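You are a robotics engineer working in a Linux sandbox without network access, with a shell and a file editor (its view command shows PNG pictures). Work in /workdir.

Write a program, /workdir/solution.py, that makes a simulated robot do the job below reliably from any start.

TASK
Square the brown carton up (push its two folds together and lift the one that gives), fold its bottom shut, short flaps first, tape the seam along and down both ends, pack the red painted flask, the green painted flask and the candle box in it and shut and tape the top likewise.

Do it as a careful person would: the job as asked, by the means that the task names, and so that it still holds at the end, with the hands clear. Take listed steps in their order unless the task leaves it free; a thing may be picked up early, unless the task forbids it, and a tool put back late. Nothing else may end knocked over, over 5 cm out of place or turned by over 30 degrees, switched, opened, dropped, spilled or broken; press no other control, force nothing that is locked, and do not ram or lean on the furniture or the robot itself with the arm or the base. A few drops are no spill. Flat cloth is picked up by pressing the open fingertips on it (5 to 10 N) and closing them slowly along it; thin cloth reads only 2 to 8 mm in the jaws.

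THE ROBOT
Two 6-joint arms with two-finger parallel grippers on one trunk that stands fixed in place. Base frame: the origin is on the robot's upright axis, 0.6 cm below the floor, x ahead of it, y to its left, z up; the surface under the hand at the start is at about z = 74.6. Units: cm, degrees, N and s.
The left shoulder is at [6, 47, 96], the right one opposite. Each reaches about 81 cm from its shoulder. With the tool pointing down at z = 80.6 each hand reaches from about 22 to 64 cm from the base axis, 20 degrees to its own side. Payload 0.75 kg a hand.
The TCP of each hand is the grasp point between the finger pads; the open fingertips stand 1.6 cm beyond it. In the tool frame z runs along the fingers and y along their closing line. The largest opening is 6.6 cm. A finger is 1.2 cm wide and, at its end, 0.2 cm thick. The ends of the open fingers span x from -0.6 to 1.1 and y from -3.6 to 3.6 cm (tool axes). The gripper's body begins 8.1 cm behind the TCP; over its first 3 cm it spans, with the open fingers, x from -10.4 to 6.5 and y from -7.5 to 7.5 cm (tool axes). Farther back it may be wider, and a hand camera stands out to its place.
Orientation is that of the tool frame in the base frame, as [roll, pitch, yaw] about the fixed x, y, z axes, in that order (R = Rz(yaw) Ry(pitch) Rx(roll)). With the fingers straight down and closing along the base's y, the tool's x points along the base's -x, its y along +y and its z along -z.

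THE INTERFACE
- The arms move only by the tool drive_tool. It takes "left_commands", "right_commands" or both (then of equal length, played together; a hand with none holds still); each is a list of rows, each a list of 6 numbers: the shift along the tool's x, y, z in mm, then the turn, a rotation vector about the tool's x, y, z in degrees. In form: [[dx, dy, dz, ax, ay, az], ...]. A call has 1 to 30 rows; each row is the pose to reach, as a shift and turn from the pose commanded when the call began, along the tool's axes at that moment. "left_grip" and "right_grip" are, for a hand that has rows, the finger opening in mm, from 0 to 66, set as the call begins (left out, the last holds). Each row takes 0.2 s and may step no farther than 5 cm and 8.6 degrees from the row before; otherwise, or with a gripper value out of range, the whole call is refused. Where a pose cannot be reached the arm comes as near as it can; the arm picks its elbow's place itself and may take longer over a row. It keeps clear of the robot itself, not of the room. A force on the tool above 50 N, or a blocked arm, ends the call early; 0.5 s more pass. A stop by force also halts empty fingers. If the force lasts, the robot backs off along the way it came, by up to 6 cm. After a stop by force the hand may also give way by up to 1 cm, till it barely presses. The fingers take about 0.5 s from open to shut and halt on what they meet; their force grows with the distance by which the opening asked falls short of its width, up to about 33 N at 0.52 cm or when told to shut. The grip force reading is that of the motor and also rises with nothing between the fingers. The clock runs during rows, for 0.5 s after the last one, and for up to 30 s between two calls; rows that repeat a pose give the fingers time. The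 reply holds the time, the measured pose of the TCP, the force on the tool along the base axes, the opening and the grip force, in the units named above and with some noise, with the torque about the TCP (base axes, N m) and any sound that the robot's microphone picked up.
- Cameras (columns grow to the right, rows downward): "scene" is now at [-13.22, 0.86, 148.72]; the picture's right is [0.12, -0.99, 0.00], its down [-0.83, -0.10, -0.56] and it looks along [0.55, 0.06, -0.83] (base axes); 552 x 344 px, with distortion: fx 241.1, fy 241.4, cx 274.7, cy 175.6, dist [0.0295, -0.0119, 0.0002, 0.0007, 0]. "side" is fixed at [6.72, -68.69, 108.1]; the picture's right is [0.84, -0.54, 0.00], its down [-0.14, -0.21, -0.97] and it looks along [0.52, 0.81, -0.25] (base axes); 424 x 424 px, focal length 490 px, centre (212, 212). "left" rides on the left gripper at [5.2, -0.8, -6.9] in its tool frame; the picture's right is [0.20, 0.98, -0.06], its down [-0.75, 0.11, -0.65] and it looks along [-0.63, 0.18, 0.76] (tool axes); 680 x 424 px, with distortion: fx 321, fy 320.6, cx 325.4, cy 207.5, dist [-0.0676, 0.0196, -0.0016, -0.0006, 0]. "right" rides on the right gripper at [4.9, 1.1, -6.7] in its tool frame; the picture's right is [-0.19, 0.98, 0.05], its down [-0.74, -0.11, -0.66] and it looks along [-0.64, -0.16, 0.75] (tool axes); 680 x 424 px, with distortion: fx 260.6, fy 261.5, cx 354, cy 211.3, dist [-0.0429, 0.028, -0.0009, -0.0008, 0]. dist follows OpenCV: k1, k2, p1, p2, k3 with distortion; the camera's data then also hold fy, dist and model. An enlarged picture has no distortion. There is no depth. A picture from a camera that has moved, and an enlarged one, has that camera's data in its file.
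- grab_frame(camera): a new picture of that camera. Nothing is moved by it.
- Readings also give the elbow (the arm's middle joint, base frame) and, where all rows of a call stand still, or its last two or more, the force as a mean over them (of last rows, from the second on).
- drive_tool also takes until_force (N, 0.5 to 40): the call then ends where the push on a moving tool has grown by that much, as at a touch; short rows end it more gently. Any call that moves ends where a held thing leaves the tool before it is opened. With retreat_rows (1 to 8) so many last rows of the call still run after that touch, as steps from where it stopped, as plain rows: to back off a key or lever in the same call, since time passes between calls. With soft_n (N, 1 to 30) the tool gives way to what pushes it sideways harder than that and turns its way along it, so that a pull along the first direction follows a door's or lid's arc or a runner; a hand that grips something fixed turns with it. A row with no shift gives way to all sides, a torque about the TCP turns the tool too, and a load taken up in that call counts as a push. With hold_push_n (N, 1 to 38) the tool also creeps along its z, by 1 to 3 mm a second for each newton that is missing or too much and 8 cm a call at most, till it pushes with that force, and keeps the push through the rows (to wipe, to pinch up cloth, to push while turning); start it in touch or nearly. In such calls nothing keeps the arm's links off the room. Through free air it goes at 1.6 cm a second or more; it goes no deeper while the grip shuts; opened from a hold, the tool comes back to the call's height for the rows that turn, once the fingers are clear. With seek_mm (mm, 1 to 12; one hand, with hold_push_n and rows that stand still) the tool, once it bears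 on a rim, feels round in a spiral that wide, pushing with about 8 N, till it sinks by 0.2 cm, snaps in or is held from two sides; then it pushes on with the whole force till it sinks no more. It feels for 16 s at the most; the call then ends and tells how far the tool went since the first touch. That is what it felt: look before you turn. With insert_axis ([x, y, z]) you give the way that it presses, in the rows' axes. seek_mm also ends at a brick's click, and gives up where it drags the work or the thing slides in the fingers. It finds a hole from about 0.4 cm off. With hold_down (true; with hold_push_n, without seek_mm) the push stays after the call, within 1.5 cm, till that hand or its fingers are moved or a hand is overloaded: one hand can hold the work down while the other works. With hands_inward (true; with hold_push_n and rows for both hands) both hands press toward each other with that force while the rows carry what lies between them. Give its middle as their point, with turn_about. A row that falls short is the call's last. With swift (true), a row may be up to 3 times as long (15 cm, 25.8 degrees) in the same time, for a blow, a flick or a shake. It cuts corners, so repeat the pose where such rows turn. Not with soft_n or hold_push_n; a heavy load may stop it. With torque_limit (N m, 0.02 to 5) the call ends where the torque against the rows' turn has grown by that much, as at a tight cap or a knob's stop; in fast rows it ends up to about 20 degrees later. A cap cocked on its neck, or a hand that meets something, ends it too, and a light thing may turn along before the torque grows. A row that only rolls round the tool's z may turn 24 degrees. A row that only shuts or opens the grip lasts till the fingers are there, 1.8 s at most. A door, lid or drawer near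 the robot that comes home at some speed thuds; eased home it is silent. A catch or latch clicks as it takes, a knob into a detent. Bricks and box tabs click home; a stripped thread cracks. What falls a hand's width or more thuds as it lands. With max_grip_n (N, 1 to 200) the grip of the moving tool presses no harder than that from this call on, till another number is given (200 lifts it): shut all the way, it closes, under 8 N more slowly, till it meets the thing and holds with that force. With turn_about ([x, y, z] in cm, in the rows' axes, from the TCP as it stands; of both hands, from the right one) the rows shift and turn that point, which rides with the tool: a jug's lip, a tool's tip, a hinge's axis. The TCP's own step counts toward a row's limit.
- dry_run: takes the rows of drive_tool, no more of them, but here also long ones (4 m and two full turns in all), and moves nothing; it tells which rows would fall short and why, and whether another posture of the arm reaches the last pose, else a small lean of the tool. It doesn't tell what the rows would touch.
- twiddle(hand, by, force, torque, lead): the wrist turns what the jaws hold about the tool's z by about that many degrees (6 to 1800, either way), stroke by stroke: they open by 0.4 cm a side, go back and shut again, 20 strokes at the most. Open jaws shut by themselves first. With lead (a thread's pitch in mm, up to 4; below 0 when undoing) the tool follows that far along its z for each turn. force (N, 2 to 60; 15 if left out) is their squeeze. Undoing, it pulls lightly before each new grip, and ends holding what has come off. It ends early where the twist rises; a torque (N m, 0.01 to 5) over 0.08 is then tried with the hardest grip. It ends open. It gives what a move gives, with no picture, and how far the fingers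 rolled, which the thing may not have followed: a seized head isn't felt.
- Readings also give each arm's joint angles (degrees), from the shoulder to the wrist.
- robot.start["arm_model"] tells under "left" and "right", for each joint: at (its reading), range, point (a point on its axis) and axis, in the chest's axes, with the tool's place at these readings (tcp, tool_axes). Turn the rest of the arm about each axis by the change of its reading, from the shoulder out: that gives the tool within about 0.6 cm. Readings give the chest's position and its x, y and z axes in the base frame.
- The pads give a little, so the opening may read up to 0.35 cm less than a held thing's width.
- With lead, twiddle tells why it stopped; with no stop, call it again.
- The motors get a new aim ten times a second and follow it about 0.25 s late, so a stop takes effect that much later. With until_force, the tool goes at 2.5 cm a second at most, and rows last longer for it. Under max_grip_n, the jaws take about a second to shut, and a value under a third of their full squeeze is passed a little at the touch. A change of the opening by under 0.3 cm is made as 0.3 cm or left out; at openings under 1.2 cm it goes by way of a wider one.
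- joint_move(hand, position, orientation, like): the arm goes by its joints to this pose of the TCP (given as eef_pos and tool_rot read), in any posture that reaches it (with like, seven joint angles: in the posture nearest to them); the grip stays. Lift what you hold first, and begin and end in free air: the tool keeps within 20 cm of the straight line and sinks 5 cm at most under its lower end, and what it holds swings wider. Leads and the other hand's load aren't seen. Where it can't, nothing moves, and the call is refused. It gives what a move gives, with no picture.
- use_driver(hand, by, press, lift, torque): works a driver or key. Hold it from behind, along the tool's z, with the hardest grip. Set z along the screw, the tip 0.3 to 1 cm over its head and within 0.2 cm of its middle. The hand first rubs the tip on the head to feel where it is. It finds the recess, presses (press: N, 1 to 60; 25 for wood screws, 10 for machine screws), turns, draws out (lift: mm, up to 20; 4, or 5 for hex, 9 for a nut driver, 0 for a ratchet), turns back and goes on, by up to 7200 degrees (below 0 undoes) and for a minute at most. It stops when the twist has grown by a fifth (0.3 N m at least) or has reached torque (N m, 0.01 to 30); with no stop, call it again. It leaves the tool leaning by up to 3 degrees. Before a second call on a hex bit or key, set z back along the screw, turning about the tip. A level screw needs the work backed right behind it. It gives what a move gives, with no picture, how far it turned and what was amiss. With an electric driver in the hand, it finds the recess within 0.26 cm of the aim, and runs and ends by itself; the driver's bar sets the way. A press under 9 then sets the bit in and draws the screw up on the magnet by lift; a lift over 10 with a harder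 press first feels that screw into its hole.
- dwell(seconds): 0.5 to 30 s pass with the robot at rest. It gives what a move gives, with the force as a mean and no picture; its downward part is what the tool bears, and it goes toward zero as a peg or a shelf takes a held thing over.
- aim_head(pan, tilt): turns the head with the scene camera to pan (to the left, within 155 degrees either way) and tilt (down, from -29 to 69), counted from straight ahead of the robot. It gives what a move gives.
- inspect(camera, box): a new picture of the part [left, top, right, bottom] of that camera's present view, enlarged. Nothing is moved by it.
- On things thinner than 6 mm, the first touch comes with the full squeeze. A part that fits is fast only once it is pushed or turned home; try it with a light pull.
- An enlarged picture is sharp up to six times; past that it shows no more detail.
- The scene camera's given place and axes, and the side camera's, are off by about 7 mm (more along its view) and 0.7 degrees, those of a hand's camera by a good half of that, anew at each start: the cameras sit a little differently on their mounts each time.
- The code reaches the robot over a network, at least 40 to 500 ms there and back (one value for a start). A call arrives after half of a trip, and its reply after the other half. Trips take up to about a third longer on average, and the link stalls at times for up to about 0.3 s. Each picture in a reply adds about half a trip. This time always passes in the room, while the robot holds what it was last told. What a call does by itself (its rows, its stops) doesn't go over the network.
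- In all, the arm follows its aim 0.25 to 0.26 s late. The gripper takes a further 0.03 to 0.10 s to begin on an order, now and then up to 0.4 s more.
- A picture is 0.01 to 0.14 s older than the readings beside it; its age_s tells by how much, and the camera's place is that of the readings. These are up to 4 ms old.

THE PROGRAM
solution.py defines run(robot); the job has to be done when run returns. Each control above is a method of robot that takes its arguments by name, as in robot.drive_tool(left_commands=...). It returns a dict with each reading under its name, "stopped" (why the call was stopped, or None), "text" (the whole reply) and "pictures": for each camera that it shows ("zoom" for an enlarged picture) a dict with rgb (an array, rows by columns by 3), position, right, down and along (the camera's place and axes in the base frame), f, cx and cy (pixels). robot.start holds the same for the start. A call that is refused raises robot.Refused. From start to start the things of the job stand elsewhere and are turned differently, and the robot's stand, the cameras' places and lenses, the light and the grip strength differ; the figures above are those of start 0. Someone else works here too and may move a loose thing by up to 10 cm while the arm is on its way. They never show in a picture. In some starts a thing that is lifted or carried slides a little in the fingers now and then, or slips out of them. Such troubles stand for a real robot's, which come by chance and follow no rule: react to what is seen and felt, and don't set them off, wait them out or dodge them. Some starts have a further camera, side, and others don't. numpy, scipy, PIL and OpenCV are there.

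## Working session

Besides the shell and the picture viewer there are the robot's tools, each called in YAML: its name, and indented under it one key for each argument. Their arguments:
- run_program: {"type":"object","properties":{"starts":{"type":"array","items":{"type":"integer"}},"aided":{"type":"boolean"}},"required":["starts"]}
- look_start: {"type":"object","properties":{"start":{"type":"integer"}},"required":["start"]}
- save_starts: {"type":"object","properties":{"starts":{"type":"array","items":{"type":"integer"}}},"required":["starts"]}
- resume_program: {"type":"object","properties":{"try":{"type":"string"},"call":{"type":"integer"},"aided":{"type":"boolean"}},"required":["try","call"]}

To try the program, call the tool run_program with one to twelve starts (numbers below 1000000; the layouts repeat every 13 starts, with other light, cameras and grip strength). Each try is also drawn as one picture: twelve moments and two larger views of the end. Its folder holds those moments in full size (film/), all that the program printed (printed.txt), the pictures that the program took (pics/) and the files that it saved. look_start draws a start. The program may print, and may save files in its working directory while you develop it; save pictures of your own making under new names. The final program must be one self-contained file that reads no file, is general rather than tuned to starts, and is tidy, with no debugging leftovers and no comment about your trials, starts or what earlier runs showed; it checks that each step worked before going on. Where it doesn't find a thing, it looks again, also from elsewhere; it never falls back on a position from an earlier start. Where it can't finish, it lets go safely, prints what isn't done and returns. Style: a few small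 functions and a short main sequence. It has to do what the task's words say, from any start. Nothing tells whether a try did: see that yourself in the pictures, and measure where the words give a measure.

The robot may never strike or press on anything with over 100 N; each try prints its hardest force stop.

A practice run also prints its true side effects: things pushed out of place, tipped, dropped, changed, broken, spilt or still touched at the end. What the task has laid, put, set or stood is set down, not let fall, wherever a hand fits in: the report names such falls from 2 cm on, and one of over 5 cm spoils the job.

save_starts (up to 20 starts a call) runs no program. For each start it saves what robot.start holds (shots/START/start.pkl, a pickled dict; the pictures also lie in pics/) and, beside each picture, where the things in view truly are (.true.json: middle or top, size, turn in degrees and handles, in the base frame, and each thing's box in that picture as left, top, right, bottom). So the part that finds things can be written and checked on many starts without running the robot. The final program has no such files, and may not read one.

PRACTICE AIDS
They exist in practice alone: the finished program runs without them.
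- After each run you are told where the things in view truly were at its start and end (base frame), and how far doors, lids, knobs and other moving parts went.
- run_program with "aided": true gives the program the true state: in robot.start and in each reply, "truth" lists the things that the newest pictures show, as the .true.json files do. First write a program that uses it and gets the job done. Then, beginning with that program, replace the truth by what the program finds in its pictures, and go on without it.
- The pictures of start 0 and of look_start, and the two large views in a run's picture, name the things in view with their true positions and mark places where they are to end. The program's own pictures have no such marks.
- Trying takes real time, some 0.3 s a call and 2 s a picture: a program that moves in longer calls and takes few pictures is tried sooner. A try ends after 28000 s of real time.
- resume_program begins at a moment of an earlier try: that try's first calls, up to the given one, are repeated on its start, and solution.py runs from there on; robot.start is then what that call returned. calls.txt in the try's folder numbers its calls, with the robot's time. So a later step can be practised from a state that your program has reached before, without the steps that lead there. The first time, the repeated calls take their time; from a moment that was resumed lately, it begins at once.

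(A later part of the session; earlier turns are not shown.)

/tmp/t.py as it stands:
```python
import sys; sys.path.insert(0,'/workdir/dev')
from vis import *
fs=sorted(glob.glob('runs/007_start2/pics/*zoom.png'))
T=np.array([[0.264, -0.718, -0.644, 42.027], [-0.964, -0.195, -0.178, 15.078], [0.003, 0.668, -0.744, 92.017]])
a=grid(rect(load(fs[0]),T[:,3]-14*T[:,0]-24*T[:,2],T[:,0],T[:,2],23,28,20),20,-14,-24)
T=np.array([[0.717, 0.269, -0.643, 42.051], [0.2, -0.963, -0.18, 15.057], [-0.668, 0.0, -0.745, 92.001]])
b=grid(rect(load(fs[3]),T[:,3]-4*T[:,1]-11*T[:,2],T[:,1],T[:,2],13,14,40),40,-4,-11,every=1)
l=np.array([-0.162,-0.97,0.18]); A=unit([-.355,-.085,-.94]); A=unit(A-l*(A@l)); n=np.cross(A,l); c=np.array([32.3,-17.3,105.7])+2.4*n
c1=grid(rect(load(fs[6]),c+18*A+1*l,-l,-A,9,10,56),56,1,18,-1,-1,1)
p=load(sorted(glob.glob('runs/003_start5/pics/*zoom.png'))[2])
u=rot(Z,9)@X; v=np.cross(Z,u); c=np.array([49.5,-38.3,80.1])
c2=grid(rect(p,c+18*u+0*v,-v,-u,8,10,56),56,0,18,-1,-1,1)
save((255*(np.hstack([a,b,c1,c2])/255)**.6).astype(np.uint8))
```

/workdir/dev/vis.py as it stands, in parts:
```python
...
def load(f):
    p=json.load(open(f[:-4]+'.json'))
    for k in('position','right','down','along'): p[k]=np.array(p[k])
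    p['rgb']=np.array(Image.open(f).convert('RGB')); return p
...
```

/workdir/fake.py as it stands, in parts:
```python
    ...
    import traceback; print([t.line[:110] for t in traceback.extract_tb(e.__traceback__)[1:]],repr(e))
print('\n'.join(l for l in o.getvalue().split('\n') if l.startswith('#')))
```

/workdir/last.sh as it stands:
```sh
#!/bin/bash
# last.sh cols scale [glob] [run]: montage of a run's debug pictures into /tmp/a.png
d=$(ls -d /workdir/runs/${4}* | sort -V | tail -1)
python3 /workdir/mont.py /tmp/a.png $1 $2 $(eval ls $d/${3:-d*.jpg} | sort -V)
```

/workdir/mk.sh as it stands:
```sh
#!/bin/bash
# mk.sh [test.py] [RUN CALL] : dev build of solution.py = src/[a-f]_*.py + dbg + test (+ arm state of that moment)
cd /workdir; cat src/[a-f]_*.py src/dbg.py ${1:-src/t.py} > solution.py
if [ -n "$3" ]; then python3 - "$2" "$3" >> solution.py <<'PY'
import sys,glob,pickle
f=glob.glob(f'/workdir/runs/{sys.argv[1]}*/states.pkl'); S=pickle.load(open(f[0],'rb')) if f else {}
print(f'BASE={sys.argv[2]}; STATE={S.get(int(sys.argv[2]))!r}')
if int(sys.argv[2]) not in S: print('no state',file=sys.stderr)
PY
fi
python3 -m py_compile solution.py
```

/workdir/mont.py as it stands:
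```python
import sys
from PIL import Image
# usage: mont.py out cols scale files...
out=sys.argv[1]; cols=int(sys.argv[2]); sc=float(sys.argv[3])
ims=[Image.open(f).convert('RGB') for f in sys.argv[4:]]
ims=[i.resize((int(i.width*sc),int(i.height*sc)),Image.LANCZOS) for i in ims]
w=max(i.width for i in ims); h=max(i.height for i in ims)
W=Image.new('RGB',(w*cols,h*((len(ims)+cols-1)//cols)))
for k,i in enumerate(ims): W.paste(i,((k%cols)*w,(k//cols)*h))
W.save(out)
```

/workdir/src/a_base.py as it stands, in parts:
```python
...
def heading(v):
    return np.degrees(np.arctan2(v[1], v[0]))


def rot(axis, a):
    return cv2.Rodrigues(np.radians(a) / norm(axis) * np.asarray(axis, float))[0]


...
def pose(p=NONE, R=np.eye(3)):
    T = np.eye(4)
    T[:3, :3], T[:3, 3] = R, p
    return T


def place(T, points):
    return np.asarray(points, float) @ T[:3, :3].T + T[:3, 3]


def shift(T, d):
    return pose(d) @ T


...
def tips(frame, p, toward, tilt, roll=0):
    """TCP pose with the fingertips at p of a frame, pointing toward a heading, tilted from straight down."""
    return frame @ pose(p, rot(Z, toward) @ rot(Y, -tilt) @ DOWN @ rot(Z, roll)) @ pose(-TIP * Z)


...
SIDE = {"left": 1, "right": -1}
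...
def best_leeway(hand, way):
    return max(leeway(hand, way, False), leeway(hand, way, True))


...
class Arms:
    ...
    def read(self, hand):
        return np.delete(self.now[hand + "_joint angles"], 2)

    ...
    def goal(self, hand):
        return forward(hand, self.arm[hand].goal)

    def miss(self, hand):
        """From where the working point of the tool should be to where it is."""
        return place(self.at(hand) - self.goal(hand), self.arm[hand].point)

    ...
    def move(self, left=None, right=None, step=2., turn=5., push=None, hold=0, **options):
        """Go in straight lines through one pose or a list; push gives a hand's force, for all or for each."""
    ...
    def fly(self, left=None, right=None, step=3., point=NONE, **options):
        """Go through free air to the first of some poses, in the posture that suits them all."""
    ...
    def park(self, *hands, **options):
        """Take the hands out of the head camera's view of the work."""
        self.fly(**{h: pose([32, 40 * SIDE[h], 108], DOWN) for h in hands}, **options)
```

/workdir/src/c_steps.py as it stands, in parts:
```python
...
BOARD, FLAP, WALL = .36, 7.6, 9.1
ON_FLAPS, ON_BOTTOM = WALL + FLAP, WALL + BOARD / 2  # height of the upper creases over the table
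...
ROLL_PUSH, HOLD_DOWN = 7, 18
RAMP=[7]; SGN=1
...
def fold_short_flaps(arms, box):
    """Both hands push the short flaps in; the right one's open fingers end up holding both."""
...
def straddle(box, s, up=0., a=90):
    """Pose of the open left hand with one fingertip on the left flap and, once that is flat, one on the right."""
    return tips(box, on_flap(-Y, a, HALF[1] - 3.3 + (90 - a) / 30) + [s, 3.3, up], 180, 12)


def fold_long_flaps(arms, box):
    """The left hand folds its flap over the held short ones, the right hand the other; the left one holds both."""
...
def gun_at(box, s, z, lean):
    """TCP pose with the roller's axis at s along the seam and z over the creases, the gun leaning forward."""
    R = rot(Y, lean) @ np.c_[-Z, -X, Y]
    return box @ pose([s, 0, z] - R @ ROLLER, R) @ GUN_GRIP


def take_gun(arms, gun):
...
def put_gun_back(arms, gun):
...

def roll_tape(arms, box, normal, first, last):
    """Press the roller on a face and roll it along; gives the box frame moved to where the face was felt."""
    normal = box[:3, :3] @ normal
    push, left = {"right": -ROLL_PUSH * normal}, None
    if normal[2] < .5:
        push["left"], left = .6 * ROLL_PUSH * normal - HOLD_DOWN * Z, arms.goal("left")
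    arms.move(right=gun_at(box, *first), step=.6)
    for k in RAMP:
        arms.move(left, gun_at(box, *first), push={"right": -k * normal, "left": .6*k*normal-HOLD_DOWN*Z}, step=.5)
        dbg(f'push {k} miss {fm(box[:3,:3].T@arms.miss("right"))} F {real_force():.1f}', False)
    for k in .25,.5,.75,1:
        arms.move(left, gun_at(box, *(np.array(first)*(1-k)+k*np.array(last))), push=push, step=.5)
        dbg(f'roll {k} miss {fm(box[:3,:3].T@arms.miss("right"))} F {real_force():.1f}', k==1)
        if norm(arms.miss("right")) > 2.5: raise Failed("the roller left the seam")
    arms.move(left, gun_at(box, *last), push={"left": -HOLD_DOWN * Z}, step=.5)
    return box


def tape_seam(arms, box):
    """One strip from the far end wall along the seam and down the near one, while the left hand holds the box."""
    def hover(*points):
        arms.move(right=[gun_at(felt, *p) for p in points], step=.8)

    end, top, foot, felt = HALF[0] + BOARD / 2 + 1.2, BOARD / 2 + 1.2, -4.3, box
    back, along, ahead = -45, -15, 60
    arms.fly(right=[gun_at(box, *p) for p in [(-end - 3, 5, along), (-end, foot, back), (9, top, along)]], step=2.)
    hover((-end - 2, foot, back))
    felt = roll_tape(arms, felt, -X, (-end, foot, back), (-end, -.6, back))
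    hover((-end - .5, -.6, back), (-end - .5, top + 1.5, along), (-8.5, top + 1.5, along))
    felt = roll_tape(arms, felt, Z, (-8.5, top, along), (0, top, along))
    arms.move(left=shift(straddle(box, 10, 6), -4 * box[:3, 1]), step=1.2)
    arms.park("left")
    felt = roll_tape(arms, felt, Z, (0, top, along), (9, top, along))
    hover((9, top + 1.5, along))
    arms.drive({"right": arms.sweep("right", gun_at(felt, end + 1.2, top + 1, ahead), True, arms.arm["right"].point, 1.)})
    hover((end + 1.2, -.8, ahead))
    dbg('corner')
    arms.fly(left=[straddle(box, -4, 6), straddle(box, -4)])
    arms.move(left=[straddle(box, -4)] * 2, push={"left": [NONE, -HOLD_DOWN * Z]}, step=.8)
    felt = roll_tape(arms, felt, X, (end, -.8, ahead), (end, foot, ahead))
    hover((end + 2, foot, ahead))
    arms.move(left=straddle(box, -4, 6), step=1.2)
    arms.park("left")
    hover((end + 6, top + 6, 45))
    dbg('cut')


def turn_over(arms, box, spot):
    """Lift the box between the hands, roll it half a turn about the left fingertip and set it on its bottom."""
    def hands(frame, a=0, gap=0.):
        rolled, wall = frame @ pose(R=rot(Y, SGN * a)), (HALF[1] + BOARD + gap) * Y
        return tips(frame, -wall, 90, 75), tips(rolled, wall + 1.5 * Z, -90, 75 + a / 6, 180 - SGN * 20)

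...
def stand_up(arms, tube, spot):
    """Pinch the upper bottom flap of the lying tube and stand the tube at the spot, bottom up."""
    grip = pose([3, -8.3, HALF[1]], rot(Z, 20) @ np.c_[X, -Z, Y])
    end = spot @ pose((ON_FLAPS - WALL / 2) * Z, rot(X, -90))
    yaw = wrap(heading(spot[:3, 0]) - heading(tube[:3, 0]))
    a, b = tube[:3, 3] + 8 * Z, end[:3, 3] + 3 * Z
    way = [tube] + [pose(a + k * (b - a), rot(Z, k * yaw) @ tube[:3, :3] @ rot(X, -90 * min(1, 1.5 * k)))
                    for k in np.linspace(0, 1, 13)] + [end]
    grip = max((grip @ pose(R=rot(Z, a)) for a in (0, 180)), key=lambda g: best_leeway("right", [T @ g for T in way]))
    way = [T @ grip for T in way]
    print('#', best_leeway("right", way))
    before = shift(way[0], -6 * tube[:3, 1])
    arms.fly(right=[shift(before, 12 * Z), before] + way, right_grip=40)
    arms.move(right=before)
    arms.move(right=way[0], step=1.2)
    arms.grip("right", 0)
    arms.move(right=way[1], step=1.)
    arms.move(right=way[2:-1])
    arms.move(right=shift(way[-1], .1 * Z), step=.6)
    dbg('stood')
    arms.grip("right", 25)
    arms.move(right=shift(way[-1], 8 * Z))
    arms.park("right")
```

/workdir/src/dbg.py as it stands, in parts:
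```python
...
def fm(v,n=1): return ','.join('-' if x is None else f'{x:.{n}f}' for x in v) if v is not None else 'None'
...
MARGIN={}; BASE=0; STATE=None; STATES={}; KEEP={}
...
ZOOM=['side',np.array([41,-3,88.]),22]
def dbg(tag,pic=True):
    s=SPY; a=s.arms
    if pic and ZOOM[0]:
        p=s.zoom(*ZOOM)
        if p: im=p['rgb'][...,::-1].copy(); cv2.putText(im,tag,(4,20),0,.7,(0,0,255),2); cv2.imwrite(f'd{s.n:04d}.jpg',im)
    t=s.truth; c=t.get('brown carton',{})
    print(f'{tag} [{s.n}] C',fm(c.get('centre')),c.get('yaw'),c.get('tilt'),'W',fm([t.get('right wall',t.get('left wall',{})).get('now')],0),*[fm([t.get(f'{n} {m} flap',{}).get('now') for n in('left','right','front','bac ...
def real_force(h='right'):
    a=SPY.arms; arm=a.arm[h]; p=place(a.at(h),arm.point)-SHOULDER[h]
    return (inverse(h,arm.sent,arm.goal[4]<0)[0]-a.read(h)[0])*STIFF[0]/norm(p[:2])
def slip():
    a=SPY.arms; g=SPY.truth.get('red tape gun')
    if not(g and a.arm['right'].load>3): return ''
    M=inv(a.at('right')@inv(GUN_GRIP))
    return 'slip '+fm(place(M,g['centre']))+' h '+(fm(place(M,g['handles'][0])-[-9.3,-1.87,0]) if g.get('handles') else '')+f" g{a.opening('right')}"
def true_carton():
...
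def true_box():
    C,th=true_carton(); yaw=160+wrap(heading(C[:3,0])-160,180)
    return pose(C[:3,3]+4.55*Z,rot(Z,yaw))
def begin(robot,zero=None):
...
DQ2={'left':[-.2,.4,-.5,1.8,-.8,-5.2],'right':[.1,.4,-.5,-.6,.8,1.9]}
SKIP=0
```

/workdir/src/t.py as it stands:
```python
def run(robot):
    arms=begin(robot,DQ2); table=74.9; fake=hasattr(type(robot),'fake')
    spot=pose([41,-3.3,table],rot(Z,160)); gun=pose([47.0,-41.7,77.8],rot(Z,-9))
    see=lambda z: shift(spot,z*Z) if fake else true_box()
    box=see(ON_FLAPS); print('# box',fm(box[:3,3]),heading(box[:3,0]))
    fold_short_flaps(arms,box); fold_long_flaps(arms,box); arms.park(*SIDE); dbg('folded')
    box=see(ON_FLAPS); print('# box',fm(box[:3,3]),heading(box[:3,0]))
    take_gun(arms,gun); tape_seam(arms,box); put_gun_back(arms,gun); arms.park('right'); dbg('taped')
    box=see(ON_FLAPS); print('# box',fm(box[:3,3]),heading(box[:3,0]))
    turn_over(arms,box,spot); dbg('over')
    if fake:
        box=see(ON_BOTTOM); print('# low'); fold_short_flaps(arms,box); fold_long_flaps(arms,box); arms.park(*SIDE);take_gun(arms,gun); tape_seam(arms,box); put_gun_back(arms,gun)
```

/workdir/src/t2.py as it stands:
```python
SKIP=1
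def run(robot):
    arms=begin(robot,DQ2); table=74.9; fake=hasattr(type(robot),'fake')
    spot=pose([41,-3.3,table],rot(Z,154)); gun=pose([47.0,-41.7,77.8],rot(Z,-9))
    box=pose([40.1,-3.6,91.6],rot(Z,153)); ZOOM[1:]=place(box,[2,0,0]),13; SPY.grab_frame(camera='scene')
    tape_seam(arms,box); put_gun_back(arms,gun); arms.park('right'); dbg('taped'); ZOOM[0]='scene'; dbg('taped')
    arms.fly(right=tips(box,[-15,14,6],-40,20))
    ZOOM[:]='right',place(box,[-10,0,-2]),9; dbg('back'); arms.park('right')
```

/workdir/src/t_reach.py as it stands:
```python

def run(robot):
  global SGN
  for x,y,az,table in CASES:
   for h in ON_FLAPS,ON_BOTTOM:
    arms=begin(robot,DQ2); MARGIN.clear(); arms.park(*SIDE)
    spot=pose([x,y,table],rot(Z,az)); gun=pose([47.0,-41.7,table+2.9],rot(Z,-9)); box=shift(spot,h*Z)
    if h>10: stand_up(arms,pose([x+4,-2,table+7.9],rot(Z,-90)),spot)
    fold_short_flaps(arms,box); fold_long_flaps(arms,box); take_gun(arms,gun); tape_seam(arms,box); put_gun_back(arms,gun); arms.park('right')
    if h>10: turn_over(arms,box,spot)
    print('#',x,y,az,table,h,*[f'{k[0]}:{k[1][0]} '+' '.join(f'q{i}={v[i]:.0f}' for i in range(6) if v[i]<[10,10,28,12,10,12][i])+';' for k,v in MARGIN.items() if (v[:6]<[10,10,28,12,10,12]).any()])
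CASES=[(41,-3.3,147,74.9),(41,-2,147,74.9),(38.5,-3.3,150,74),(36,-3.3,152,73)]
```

```bash
cd /workdir && python3 - <<'EOF'
s=open('src/c_steps.py').read()
s=s.replace('''    arms.fly(left=[straddle(box, -4, 6), straddle(box, -4)])
    arms.move(left=[straddle(box, -4)] * 2,''','''    hold = tips(box, [3, -3.5, BOARD / 2], 165, 14)
    arms.fly(left=[shift(hold, 6 * Z), hold])
    arms.move(left=[hold] * 2,''').replace("arms.move(left=straddle(box, -4, 6), step=1.2)","arms.move(left=shift(hold, 6 * Z), step=1.2)")
s=s.replace("tips(frame, -wall, 90, 75)","tips(frame, -wall, 98, 75)").replace("180 - SGN * 20","180 + OFF").replace("SGN=1","SGN=1; OFF=0")
open('src/c_steps.py','w').write(s)
f=open('fake.py').read()
f=f.replace("if l.startswith('#')))","if l.startswith('#') and not(len(sys.argv)>1 and l.startswith(('# LIMIT','# ROW')))))")
open('fake.py','w').write(f)
open('src/t_scan.py','w').write('''
def run(robot):
  global SGN,OFF
  for SGN in 1,-1:
   for OFF in -60,-40,-20,0,20,40,60:
    o=[]
    for x,y,az,table in CASES:
      arms=begin(robot,DQ2); MARGIN.clear(); arms.park(*SIDE)
      spot=pose([x,y,table],rot(Z,az)); turn_over(arms,shift(spot,ON_FLAPS*Z),spot)
      o+=[f"{MARGIN['turn_over','left'][1]:.0f}/{MARGIN['turn_over','right'][3]:.0f},{MARGIN['turn_over','right'][5]:.0f}"]
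    print('#',SGN,OFF,*o)
CASES=[(41,-3.3,143,74.9),(41,-3.3,147,74.9),(38.5,-3.3,150,74),(36,-3.3,156,73)]
''')
EOF
./mk.sh src/t_scan.py && python3 fake.py q | cut -c1-200
```

```text
# 1 -60 4/163,49 9/143,32 15/140,30 20/126,23
# 1 -40 4/163,29 9/143,12 15/140,10 20/126,3
# 1 -20 4/163,9 9/-5,-6 15/-3,-4 20/6,-6
# 1 0 4/-5,-6 9/-5,-5 15/-3,-6 20/6,-7
# 1 20 4/-5,14 9/-5,15 15/-3,14 20/6,13
# 1 40 4/-5,34 9/-5,35 15/-3,34 20/6,33
# 1 60 4/-5,54 9/-5,55 15/-3,54 20/6,53
# -1 -60 4/-5,51 9/-1,38 15/1,37 20/10,31
# -1 -40 4/-5,31 9/-1,18 15/1,17 20/10,11
# -1 -20 4/-5,11 9/-1,-2 15/1,-3 20/10,-3
# -1 0 4/159,-6 9/143,-4 15/140,-5 20/126,-5
# -1 20 4/159,14 9/143,16 15/140,15 20/126,15
# -1 40 4/159,34 9/143,36 15/140,35 20/126,35
# -1 60 4/159,54 9/143,56 15/140,55 20/126,55
```

```bash
cd /workdir && python3 - <<'EOF'
s=open('src/c_steps.py').read()
s=s.replace("rot(Y, SGN * a)","rot(Y, -a)").replace("180 + OFF","208").replace("RAMP=[7]; SGN=1; OFF=0","RAMP=[2,3,4,5,6,7]")
s=s.replace("for k in RAMP:","for k in RAMP[-1 if left is None else 0:]:").replace("    print('#', best_leeway(\"right\", way))\n","")
open('src/c_steps.py','w').write(s)
open('src/t_all.py','w').write('''def run(robot):
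    arms=begin(robot,DQ2); table=74.9; fake=hasattr(type(robot),'fake')
    spot=pose([41,-3.3,table],rot(Z,147)); gun=pose([47.0,-41.7,77.8],rot(Z,-9))
    see=lambda z: shift(spot,z*Z) if fake else true_box()
    arms.move(*[shift(arms.goal(h),max(0,104-arms.goal(h)[2,3])*Z) for h in SIDE]); arms.park(*SIDE)
    tube=pose([45,-2,82.8],rot(Z,-90)) if fake else true_carton()[0]
    stand_up(arms,tube,spot)
    box=see(ON_FLAPS); print('# box',fm(box[:3,3]),heading(box[:3,0]))
    fold_short_flaps(arms,box); fold_long_flaps(arms,box); arms.park('right'); dbg('folded')
    box=see(ON_FLAPS); print('# box',fm(box[:3,3]),heading(box[:3,0]))
    take_gun(arms,gun); tape_seam(arms,box); put_gun_back(arms,gun); arms.park('right'); dbg('taped')
    box=see(ON_FLAPS); print('# box',fm(box[:3,3]),heading(box[:3,0]))
    ZOOM[:]='scene',box[:3,3],14; dbg('taped')
    arms.fly(right=tips(box,[-15,14,6],-40,20))
    ZOOM[:]='right',place(box,[-10,0,-2]),9; dbg('back'); arms.park('right')
''')
EOF
./mk.sh src/t_reach.py && python3 fake.py q | cut -c1-300; ./mk.sh src/t_all.py && python3 fake.py | cut -c1-200
```

```text
# 41 -3.3 147 74.9 16.7 fold_short_flaps:r q2=27; turn_over:l q1=9;
# 41 -3.3 147 74.9 9.28 fold_long_flaps:l q5=4;
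# 41 -2 147 74.9 16.7 fold_short_flaps:r q2=22; fold_long_flaps:r q2=26;
# 41 -2 147 74.9 9.28 fold_long_flaps:l q5=6;
# 38.5 -3.3 150 74 16.7 turn_over:r q2=26;
# 38.5 -3.3 150 74 9.28 fold_long_flaps:l q5=5;
# 36 -3.3 152 73 16.7 turn_over:r q2=22;
# 36 -3.3 152 73 9.28 fold_long_flaps:l q5=6;
# box 41.0,-3.3,91.6 147.0
# box 41.0,-3.3,91.6 147.0
# box 41.0,-3.3,91.6 147.0
```

resume_program:
  try: "019_start2"
  call: 47
  aided: true

```text
start 2: the program ran to its end; ended at 360 s after 142 calls; force stops 0; side effects: none; picture: runs/057_start2/film.png
truly, at the start (base frame, cm): brown carton middle [45.2, -2.1, 75.1], turned -90.0 degrees; red painted flask middle [49.3, 22.9, 77.1], turned 73.0 degrees; brown carton inside top [41.2, -2.1, 82.8], turned -90.0 degrees; green painted flask middle [41.1, 27.8, 77.1], turned -84.0 degrees; candle box middle [57.5, 23.0, 77.0], turned -122.0 degrees; order tray middle [49.0, 24.3, 75.8], turned -99.0 degrees; brown carton back bottom flap middle [36.7, -17.1, 76.0], turned to 0.0 degrees (shut 90.0, open 0.0); brown carton front bottom flap middle [36.8, -2.1, 75.1], turned to 0.0 degrees (shut 90.0, open 0.0); brown carton left bottom flap middle [37.2, 0.4, 75.8], turned to 0.0 degrees (shut 90.0, open 0.0); brown carton right bottom flap middle [37.1, -19.6, 75.4], turned to -0.0 degrees (shut 90.0, open 0.0); brown carton back wall middle [45.1, -17.1, 76.0], turned to 178.0 degrees (shut 90.0, open 0.0); brown carton left wall middle [45.2, 0.4, 75.8], turned to 2.0 degrees (shut 90.0, open 0.0); brown carton back top flap middle [53.5, -17.2, 76.0], turned to 0.0 degrees (shut 90.0, open 0.0); brown carton left top flap middle [53.2, 0.3, 75.8], turned to 0.0 degrees (shut 90.0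, open 0.0); brown carton front top flap middle [53.6, -2.2, 75.1], turned to 0.0 degrees (shut 90.0, open 0.0); checked cloth middle [71.2, 49.9, 77.0], its own corners [[78.0, 49.3, 78.0], [76.5, 41.9, 75.1], [77.1, 43.8, 77.8], [67.5, 60.9, 75.0]], 22% lying open
truly, at the end (base frame, cm): brown carton middle [44.8, 5.0, 87.1], turned 143.0 degrees; red painted flask middle [49.3, 22.9, 77.1], turned 73.0 degrees; brown carton inside top [40.2, -1.1, 91.0], turned 143.0 degrees; green painted flask middle [41.1, 27.8, 77.1], turned -84.0 degrees; candle box middle [57.5, 23.0, 77.0], turned -122.0 degrees; red tape gun middle [47.6, -41.9, 77.8], turned -9.0 degrees; brown carton back wall middle [35.2, -7.0, 87.1], turned to 92.1 degrees (shut 90.0, open 0.0); brown carton back bottom flap middle [37.4, -3.9, 91.6], turned to 90.3 degrees (shut 90.0, open 0.0); order tray middle [49.0, 24.3, 75.8], turned -99.0 degrees; brown carton right wall middle [31.8, 5.1, 87.1], turned to 87.9 degrees (shut 90.0, open 0.0); brown carton right bottom flap middle [34.8, 2.7, 91.3], turned to 90.0 degrees (shut 90.0, open 0.0); brown carton left bottom flap middle [45.2, -4.7, 91.3], turned to 90.0 degrees (shut 90.0, open 0.0); brown carton left wall middle [48.1, -7.1, 87.1], turned to 87.9 degrees (shut 90.0, open 0.0); brown carton front bottom flap middle [42.5, 2.0, 91.6], turned to 90.3 degrees (shut 90.0, open 0.0); brown carton back top flap middle [35.1, -7.0, 78.7], turned to -0.7 degrees (shut 90.0, open 0.0)
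truly, parts that move: brown carton back bottom flap turns from 90 (shut) to 0 (open) degrees: 0 at the start, -1.8 to 90.3 on the way, 90.3 at the end; brown carton front bottom flap turns from 90 (shut) to 0 (open) degrees: 0 at the start, -1.3 to 90.4 on the way, 90.3 at the end; brown carton left bottom flap turns from 90 (shut) to 0 (open) degrees: 0 at the start, 0 to 93.6 on the way, 90 at the end; brown carton right bottom flap turns from 90 (shut) to 0 (open) degrees: -0 at the start, -0 to 105.5 on the way, 90 at the end; brown carton back wall turns from 90 (shut) to 0 (open) degrees: 178 at the start, 45 to 178 on the way, 92.1 at the end; brown carton left wall turns from 90 (shut) to 0 (open) degrees: 2 at the start, 2 to 135 on the way, 87.9 at the end; brown carton back top flap turns from 90 (shut) to 0 (open) degrees: 0 at the start, -1.4 to 4.3 on the way, -0.7 at the end; brown carton left top flap turns from 90 (shut) to 0 (open) degrees: 0 at the start, 0 to 0 on the way, 0 at the end
iss -0.8,-0.0,0.0 F 1.0 [99] C 44.9,4.8,87.1 142.0 90 W 88 90,90,90,90 0,-0,1,-1 e-0.2,0.0,0.1 e0.2,-0.2,0.3 slip 0.5,-0.1,0.1 h 0.4,0.1,-0.1 g2.2 
roll 1 miss -0.9,-0.0,-0.0 F 0.8 [101] C 44.9,4.8,87.1 142.0 90 W 88 90,90,90,90 0,-0,1,-1 e-0.2,0.0,0.1 e0.3,-0.2,0.2 slip 0.4,-0.1,0.1 h 0.3,0.1,-0.0 g2.2 
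corner [107] C 45.1,4.6,87.1 143.0 90 W 88 90,90,90,90 0,-0,1,-1 e-0.2,0.0,0.1 e-0.1,0.1,0.4 slip 0.5,0.1,0.1 h 0.4,0.3,-0.1 g2.2  snap
push 2 miss 1.2,-0.0,-0.3 F -4.4 [111] C 45.1,4.5,87.1 143.0 90 W 88 90,90,90,90 0,-0,1,-1 e-0.1,-0.0,-0.2 e-1.0,0.3,-0.0 slip 0.5,-0.0,0.1 h 0.3,0.4,-0.0 g2.2 
push 3 miss 1.1,0.1,-0.2 F -5.4 [112] C 45.1,4.5,87.1 143.0 90 W 88 90,90,90,90 0,-0,1,-1 e-0.1,-0.0,-0.2 e-1.0,0.2,0.0 slip 0.6,-0.0,0.1 h 0.5,0.4,-0.1 g2.2 
push 4 miss 0.7,0.0,-0.1 F -5.4 [113] C 45.1,4.5,87.1 143.0 90 W 88 90,90,90,90 0,-0,1,-1 e-0.1,-0.0,-0.2 e-0.5,0.0,0.1 slip 0.7,-0.2,0.2 h 0.5,0.5,-0.2 g2.23 
push 5 miss 0.2,0.0,0.1 F -5.7 [114] C 45.1,4.5,87.1 143.0 90 W 88 90,90,90,90 0,-0,1,-0 e-0.1,-0.0,-0.2 e-0.2,-0.1,0.2 slip 0.7,-0.5,0.3 h 0.5,0.6,-0.2 g2.3 
push 6 miss -0.4,0.1,0.1 F -5.8 [115] C 45.1,4.6,87.1 143.0 90 W 88 90,90,90,90 0,-0,1,-1 e-0.1,0.0,-0.3 e0.3,-0.2,0.1 slip 0.7,-0.7,0.4 h 0.5,0.8,-0.2 g2.38 
push 7 miss -0.5,0.1,0.3 F -6.8 [116] C 45.1,4.6,87.1 143.0 90 W 88 90,90,90,90 0,-0,1,-1 e-0.1,0.0,-0.3 e0.3,-0.3,0.1 slip 0.8,-0.7,0.4 h 0.6,0.9,-0.3 g2.38 
roll 0.25 miss -0.7,0.1,0.9 F -6.8 [117] C 45.1,4.6,87.1 143.0 90 W 88 90,90,90,90 0,-0,1,-1 e-0.1,0.0,-0.3 e0.3,-0.2,0.4 slip 0.8,-0.8,0.4 h 0.6,1.0,-0.2 g2.41 
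roll 0.5 miss -0.8,0.1,0.9 F -6.8 [118] C 45.1,4.6,87.1 143.0 90 W 88 90,90,90,90 0,-0,1,-1 e-0.1,0.0,-0.3 e0.3,-0.2,0.4 slip 0.8,-0.8,0.4 h 0.6,0.9,-0.2 g2.41 
roll 0.75 miss -0.8,0.1,1.0 F -6.8 [119] C 45.1,4.6,87.1 143.0 90 W 88 90,90,90,90 0,-0,1,-1 e-0.1,0.0,-0.3 e0.3,-0.2,0.5 slip 0.8,-0.8,0.4 h 0.6,1.0,-0.2 g2.41 
roll 1 miss -0.8,0.0,0.9 F -6.6 [121] C 45.1,4.6,87.1 143.0 90 W 88 90,90,90,90 0,-0,1,-1 e-0.1,0.0,-0.3 e0.4,-0.2,0.4 slip 0.7,-0.8,0.4 h 0.6,1.0,-0.2 g2.41 
cut [127] C 44.8,5.0,87.1 143.0 90 W 88 90,90,90,90 0,-0,1,-1 e-0.2,-0.2,0.1 e-0.1,0.0,-0.1 slip 0.9,-0.7,0.4 h 0.7,1.0,-0.3 g2.41 
taped [136] C 44.8,5.0,87.1 143.0 90 W 88 90,90,90,90 0,-0,1,-1 e-0.2,-0.2,0.1 e-0.0,-0.0,0.1  
# box 40.0,-1.0,91.6 143.30182569585617
taped [138] C 44.8,5.0,87.1 143.0 90 W 88 90,90,90,90 -,-,-,-1 e-0.2,-0.2,0.1 e-0.0,-0.0,0.1  
back [141] C 44.8,5.0,87.1 143.0 90 W 88 90,90,90,90 0,-,1,-1 e-0.2,-0.2,0.1 e-0.0,0.1,-0.1
```

```bash
cd /workdir && head -36 runs/057_start2/printed.txt | sed -E 's/ W [0-9-]+ ([-0-9,]+) [-0-9,]+/ \1/' | cut -c1-170; ./last.sh 5 .62
```

```text
  jm left
  jm right
stood [16] C 45.4,3.1,87.1 147.0 90 0,-0,1,0 e-0.1,0.1,0.0 e-0.1,0.0,-0.1  
# box 40.9,-3.2,91.6 146.73351809945524
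short 50 [24] C 45.3,2.8,87.1 146.0 90 49,44,0,0 e-0.2,-0.2,-0.1 e-0.1,-0.0,-0.2  
reseat [28] C 45.0,3.1,87.1 146.0 90 50,104,0,-2 e-0.1,0.2,-0.7 e-0.3,0.2,-0.3  
short 90 [30] C 45.0,3.1,87.1 146.0 90 92,104,0,-1 e-0.1,0.2,-0.9 e-0.3,0.2,-0.4  
long 1 [36] C 45.1,3.0,87.1 146.0 90 93,93,61,-1 e-0.2,-0.3,-0.2 e-0.2,0.2,-0.6  
long 1 flat [45] C 44.9,3.0,87.1 146.0 90 94,93,90,-1 e-0.0,-0.1,-0.4 e-0.3,0.0,-0.6  
both flat [51] C 44.7,2.7,87.1 146.0 90 90,90,90,90 e-0.2,-0.4,-0.4 e-0.1,0.2,0.2  
over [55] C 44.9,3.0,87.1 146.0 90 90,90,53,90 e-0.0,-0.1,-0.1 e-0.1,0.2,0.2  
straddle [58] C 45.1,3.3,87.1 146.0 90 90,90,90,90 e-0.4,-0.2,-0.3 e-0.1,0.2,0.2  
folded [61] C 45.1,3.3,87.1 146.0 90 90,90,90,90 e-0.4,-0.2,-0.3 e0.1,-0.0,-0.1  
# box 40.6,-2.9,91.6 145.9780947264808
push 2 miss -0.1,0.0,-0.4 F 2.3 [72] C 45.1,3.3,87.1 146.0 90 90,90,90,90 e-0.4,-0.2,-0.3 e-0.0,-0.1,-0.2 slip 0.4,-0.2,-0.0 h 0.4,-0.1,-0.2 g2.2 
push 3 miss -0.1,0.1,-0.3 F 3.3 [73] C 45.1,3.3,87.1 146.0 90 90,90,90,90 e-0.4,-0.2,-0.3 e-0.0,-0.1,-0.2 slip 0.4,-0.2,-0.0 h 0.4,-0.1,-0.2 g2.2 
push 4 miss -0.0,0.1,-0.2 F 4.5 [74] C 45.1,3.3,87.1 146.0 90 90,90,90,90 e-0.4,-0.2,-0.3 e-0.1,-0.2,-0.2 slip 0.5,-0.2,-0.1 h 0.4,-0.1,-0.2 g2.2 
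push 5 miss -0.0,0.2,-0.2 F 5.5 [75] C 45.1,3.3,87.1 146.0 90 90,90,90,90 e-0.4,-0.2,-0.3 e-0.1,-0.1,-0.2 slip 0.4,-0.1,0.0 h 0.4,-0.2,-0.2 g2.2 
push 6 miss 0.2,0.2,-0.0 F 6.4 [76] C 45.1,3.3,87.1 146.0 90 90,90,90,90 e-0.4,-0.2,-0.3 e-0.2,-0.1,-0.2 slip 0.4,-0.1,-0.0 h 0.4,-0.2,-0.2 g2.2 
push 7 miss 0.2,0.2,0.0 F 7.4 [77] C 45.1,3.3,87.1 146.0 90 90,90,90,90 e-0.4,-0.2,-0.3 e-0.2,-0.1,-0.2 slip 0.4,0.0,-0.0 h 0.4,-0.3,-0.1 g2.2 
roll 0.25 miss 0.6,0.1,0.0 F 6.3 [78] C 45.1,3.3,87.1 146.0 90 90,90,90,90 e-0.4,-0.2,-0.3 e-0.3,0.4,-0.1 slip 0.4,0.2,-0.1 h 0.5,-0.4,-0.2 g2.27 
roll 0.5 miss 0.8,0.3,-0.1 F 6.3 [79] C 45.1,3.3,87.1 146.0 90 90,90,90,90 e-0.4,-0.2,-0.3 e-0.5,0.4,-0.3 slip 0.3,0.2,-0.0 h 0.5,-0.5,-0.2 g2.27  rip
roll 0.75 miss 0.8,0.3,-0.1 F 6.3 [80] C 45.1,3.3,87.1 146.0 90 90,90,90,90 e-0.4,-0.2,-0.3 e-0.5,0.4,-0.3 slip 0.3,0.2,-0.0 h 0.5,-0.5,-0.3 g2.27 
roll 1 miss 0.9,0.2,-0.0 F 6.1 [82] C 45.1,3.3,87.1 146.0 90 90,90,90,90 e-0.4,-0.2,-0.3 e-0.5,0.5,-0.3 slip 0.2,0.2,0.1 h 0.4,-0.5,-0.2 g2.27 
push 7 miss -1.7,-0.1,0.1 F 2.2 [86] C 45.1,3.3,87.1 146.0 90 90,90,90,90 e-0.4,-0.2,-0.3 e0.7,-0.8,0.4 slip 0.4,-0.2,0.0 h 0.4,-0.2,-0.1 g2.2  rip
roll 0.25 miss -1.1,0.0,0.0 F 1.6 [87] C 45.1,3.3,87.1 146.0 90 90,90,90,90 e-0.4,-0.2,-0.3 e0.4,-0.4,0.3 slip 0.4,-0.3,0.1 h 0.4,-0.1,-0.1 g2.2  rip
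roll 0.5 miss -1.2,0.1,0.0 F 1.9 [88] C 45.1,3.3,87.1 146.0 90 90,90,90,90 e-0.4,-0.2,-0.3 e0.4,-0.6,0.3 slip 0.5,-0.3,0.1 h 0.4,-0.0,-0.1 g2.2  rip
roll 0.75 miss -1.2,-0.0,0.0 F 1.6 [89] C 45.1,3.3,87.1 146.0 90 90,90,90,90 e-0.4,-0.2,-0.3 e0.4,-0.5,0.3 slip 0.5,-0.2,0.1 h 0.4,-0.1,-0.1 g2.2  rip
roll 1 miss -1.1,0.1,0.0 F 1.2 [91] C 45.1,3.3,87.1 146.0 90 90,90,90,90 e-0.4,-0.2,-0.3 e0.3,-0.4,0.3 slip 0.4,-0.2,0.1 h 0.4,-0.0,-0.0 g2.2  rip
push 7 miss -0.5,0.0,0.0 F 0.1 [96] C 45.0,4.8,87.1 142.0 90 90,90,90,90 e-0.2,0.0,0.1 e-0.1,-0.1,0.3 slip 0.5,-0.1,0.1 h 0.4,0.1,-0.1 g2.2 
roll 0.25 miss -0.9,-0.0,0.0 F 0.8 [97] C 44.9,4.8,87.1 142.0 90 90,90,90,90 e-0.2,0.0,0.1 e0.2,-0.3,0.3 slip 0.4,-0.1,0.1 h 0.3,0.0,-0.1 g2.2 
roll 0.5 miss -1.0,-0.1,0.0 F 0.7 [98] C 44.9,4.8,87.1 142.0 90 90,90,90,90 e-0.2,0.0,0.1 e0.2,-0.3,0.3 slip 0.4,-0.2,0.1 h 0.4,0.1,-0.1 g2.2 
roll 0.75 miss -0.8,-0.0,0.0 F 1.0 [99] C 44.9,4.8,87.1 142.0 90 90,90,90,90 e-0.2,0.0,0.1 e0.2,-0.2,0.3 slip 0.5,-0.1,0.1 h 0.4,0.1,-0.1 g2.2 
roll 1 miss -0.9,-0.0,-0.0 F 0.8 [101] C 44.9,4.8,87.1 142.0 90 90,90,90,90 e-0.2,0.0,0.1 e0.3,-0.2,0.2 slip 0.4,-0.1,0.1 h 0.3,0.1,-0.0 g2.2 
corner [107] C 45.1,4.6,87.1 143.0 90 90,90,90,90 e-0.2,0.0,0.1 e-0.1,0.1,0.4 slip 0.5,0.1,0.1 h 0.4,0.3,-0.1 g2.2  snap
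push 2 miss 1.2,-0.0,-0.3 F -4.4 [111] C 45.1,4.5,87.1 143.0 90 90,90,90,90 e-0.1,-0.0,-0.2 e-1.0,0.3,-0.0 slip 0.5,-0.0,0.1 h 0.3,0.4,-0.0 g2.2 
```

View /tmp/a.png

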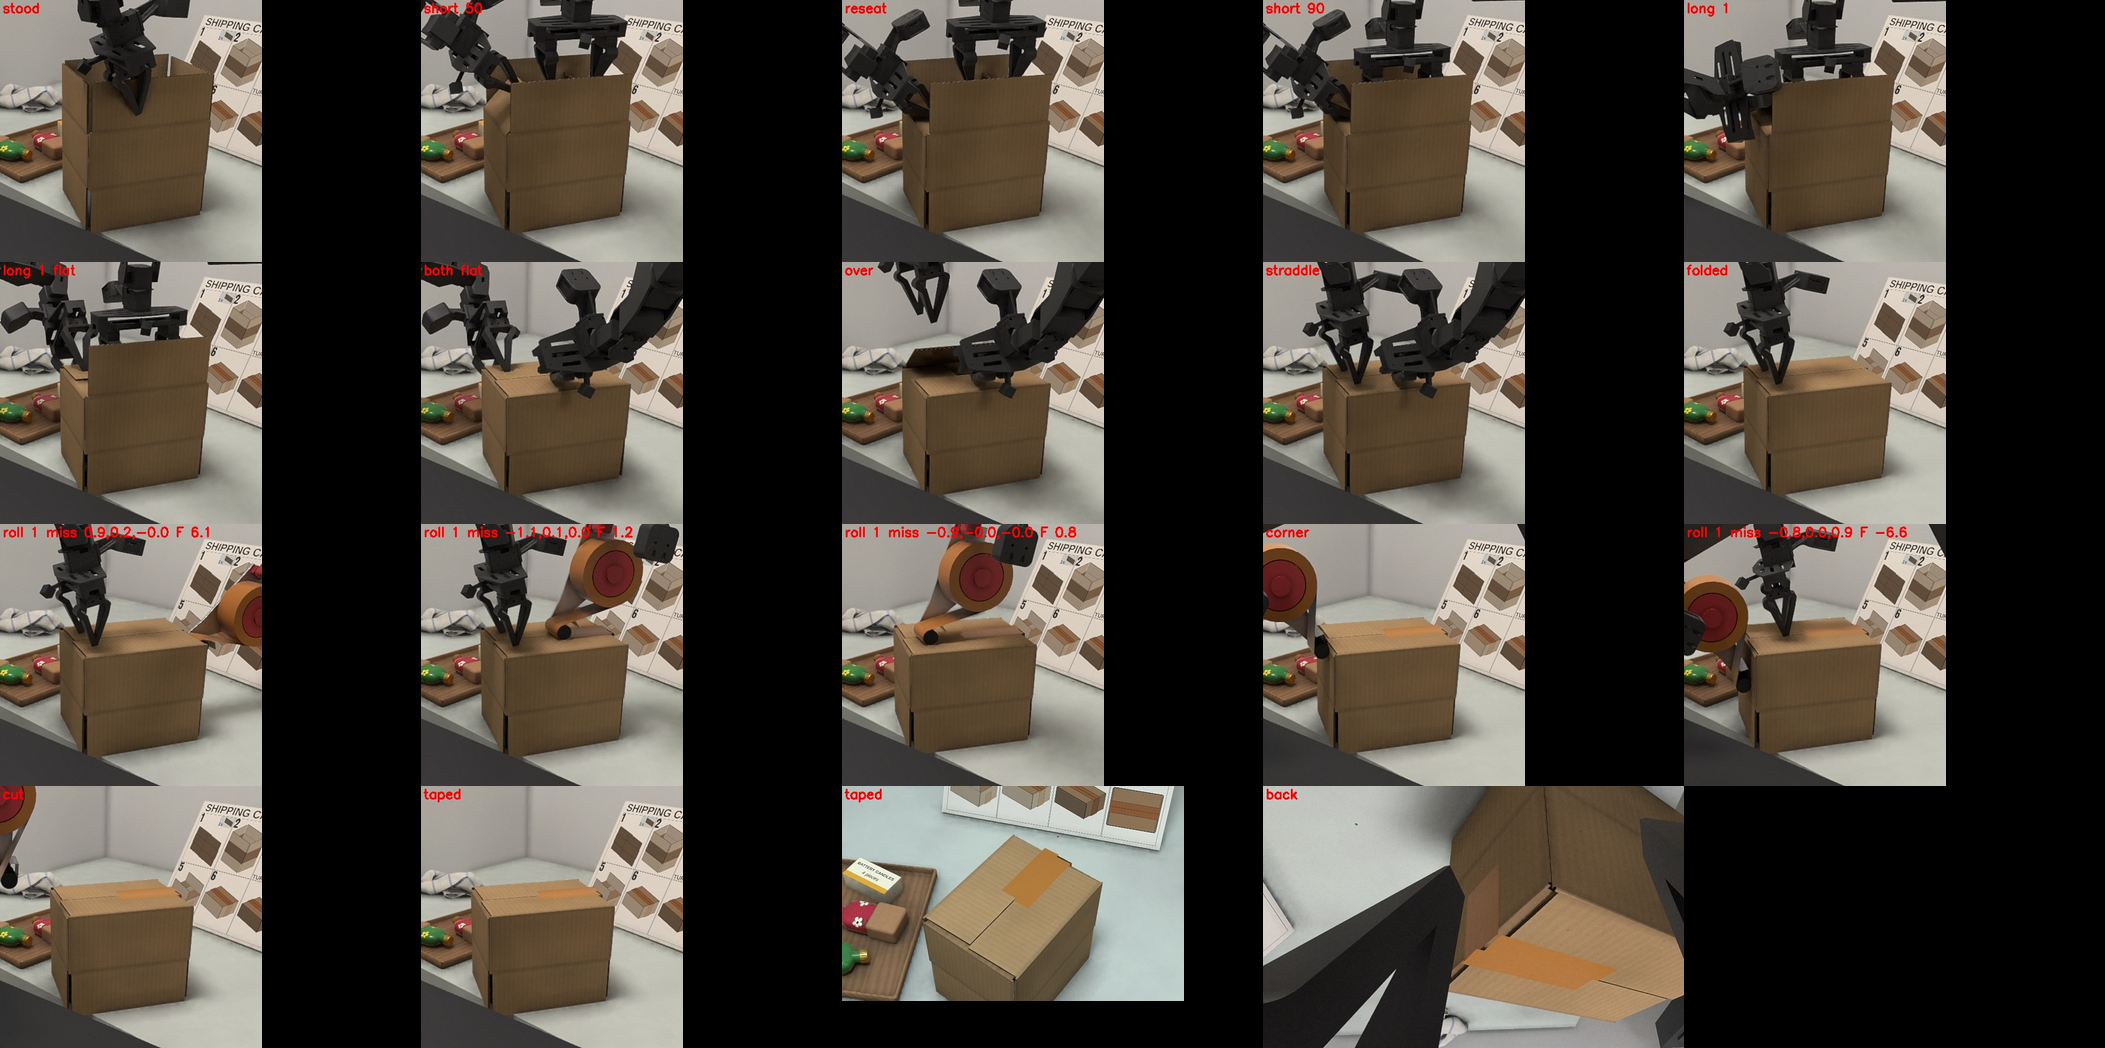

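```bash
cd /workdir && python3 - <<'EOF'
s=open('src/c_steps.py').read()
a=s.index('def roll_tape'); b=s.index('def tape_seam')
s=s[:a]+'''def roll_tape(arms, box, normal, first, last):
    """Press the roller on a face and roll it along; gives the box frame moved to where the face was felt."""
    normal = box[:3, :3] @ normal
    left = arms.goal("left") if normal[2] < .5 else None
    for k in ([1.5,2.5,3.5,4.5,5.5] if normal[2]<.5 else [0,2,4,6]):
        n=len(arms.heard)
        push={"right": -k * normal, "left": .6*k*normal-HOLD_DOWN*Z}
        arms.move(right=gun_at(box, *first), step=.6)
        arms.move(left, gun_at(box, *first), push=push, step=.5)
        dbg(f'push {k} miss {fm(box[:3,:3].T@arms.miss("right"))} F {real_force():.1f}', False)
        arms.move(left, gun_at(box, *last), push=push, step=.5)
        dbg(f'roll {k} miss {fm(box[:3,:3].T@arms.miss("right"))} F {real_force():.1f}', False)
        arms.move(left, gun_at(box, *last), push={"left": -HOLD_DOWN * Z}, step=.5)
        if len(arms.heard)>n: break
        arms.move(right=[shift(gun_at(box,*p),normal) for p in (last,first)])
    return box


'''+s[b:]
s=s.replace("arms.move(left=shift(straddle(box, 10, 6), -4 * box[:3, 1]), step=1.2)","arms.move(left=[straddle(box, 7), straddle(box, 7, 2), straddle(box, 10, 6)], step=1.2)")
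s=s.replace("arms.move(left=shift(hold, 6 * Z), step=1.2)","arms.move(left=[hold, shift(hold, 6 * Z)], step=1.2)")
s=s.replace("    arms.fly(right=[gun_at(box, *p) for p in [(-end - 3, 5, along)","    if not SKIP: arms.fly(right=[gun_at(box, *p) for p in [(-end - 3, 5, along)")
open('src/c_steps.py','w').write(s)
d=open('src/dbg.py').read()
a=d.index("    print(f'{tag} [{s.n}] C'"); b=d.index("def real_force")
d=d[:a]+'''    parts=['C '+fm(c.get('centre'))+f" {c.get('yaw')} {c.get('tilt')}",'W'+fm([t.get('right wall',t.get('left wall',{})).get('now')],0),*[m[0]+fm([t.get(f'{n} {m} flap',{}).get('now') for n in('left','right','front','back')],0).replace('-0','0') for m in('bottom','top')],*[h[0]+fm(a.miss(h)) for h in SIDE],slip()]
    print(f'{tag} [{s.n}]',*[p for p in parts if p not in getattr(dbg,'last',[])],s.snd); s.snd=''; dbg.last=parts
'''+d[b:]
d=d.replace("""+' h '+(fm(place(M,g['handles'][0])-[-9.3,-1.87,0]) if g.get('handles') else '')""","")
open('src/dbg.py','w').write(d)
open('src/t2.py','w').write('''SKIP=1
def run(robot):
    arms=begin(robot,DQ2); table=74.9; fake=hasattr(type(robot),'fake')
    gun=pose([47.0,-41.7,77.8],rot(Z,-9))
    box=pose([40.6,-2.9,91.6],rot(Z,146)); SPY.grab_frame(camera='scene')
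    tape_seam(arms,box); put_gun_back(arms,gun); arms.park('right'); dbg('taped')
    ZOOM[:]='scene',box[:3,3],14; dbg('taped')
    arms.fly(right=tips(box,[-15,14,6],-40,20))
    ZOOM[:]='right',place(box,[-10,0,-2]),9; dbg('back'); arms.park('right')
''')
EOF
sed -n 68,73p runs/057_start2/calls.txt | cut -c1-100; wc -l runs/057_start2/calls.txt; python3 -c "
import pickle; S=pickle.load(open('/workdir/runs/057_start2/states.pkl','rb')); print(min(S),max(S))"
```

```text
68 130.0 s drive_tool
69 132.2 s drive_tool
70 137.1 s drive_tool
71 137.2 s inspect
72 140.0 s drive_tool
73 142.6 s drive_tool
189 runs/057_start2/calls.txt
2 142
```

```bash
cd /workdir && python3 - <<'EOF'
s=open('mk.sh').read()
s=s.replace("print(f'BASE=","if S: off=len(open(f[0].replace('states.pkl','calls.txt')).readlines())-max(S); S={k+off:v for k,v in S.items()}\nprint(f'BASE=")
open('mk.sh','w').write(s)
EOF
./mk.sh src/t2.py 057 117 && python3 fake.py q
```

```text
(no output)
```

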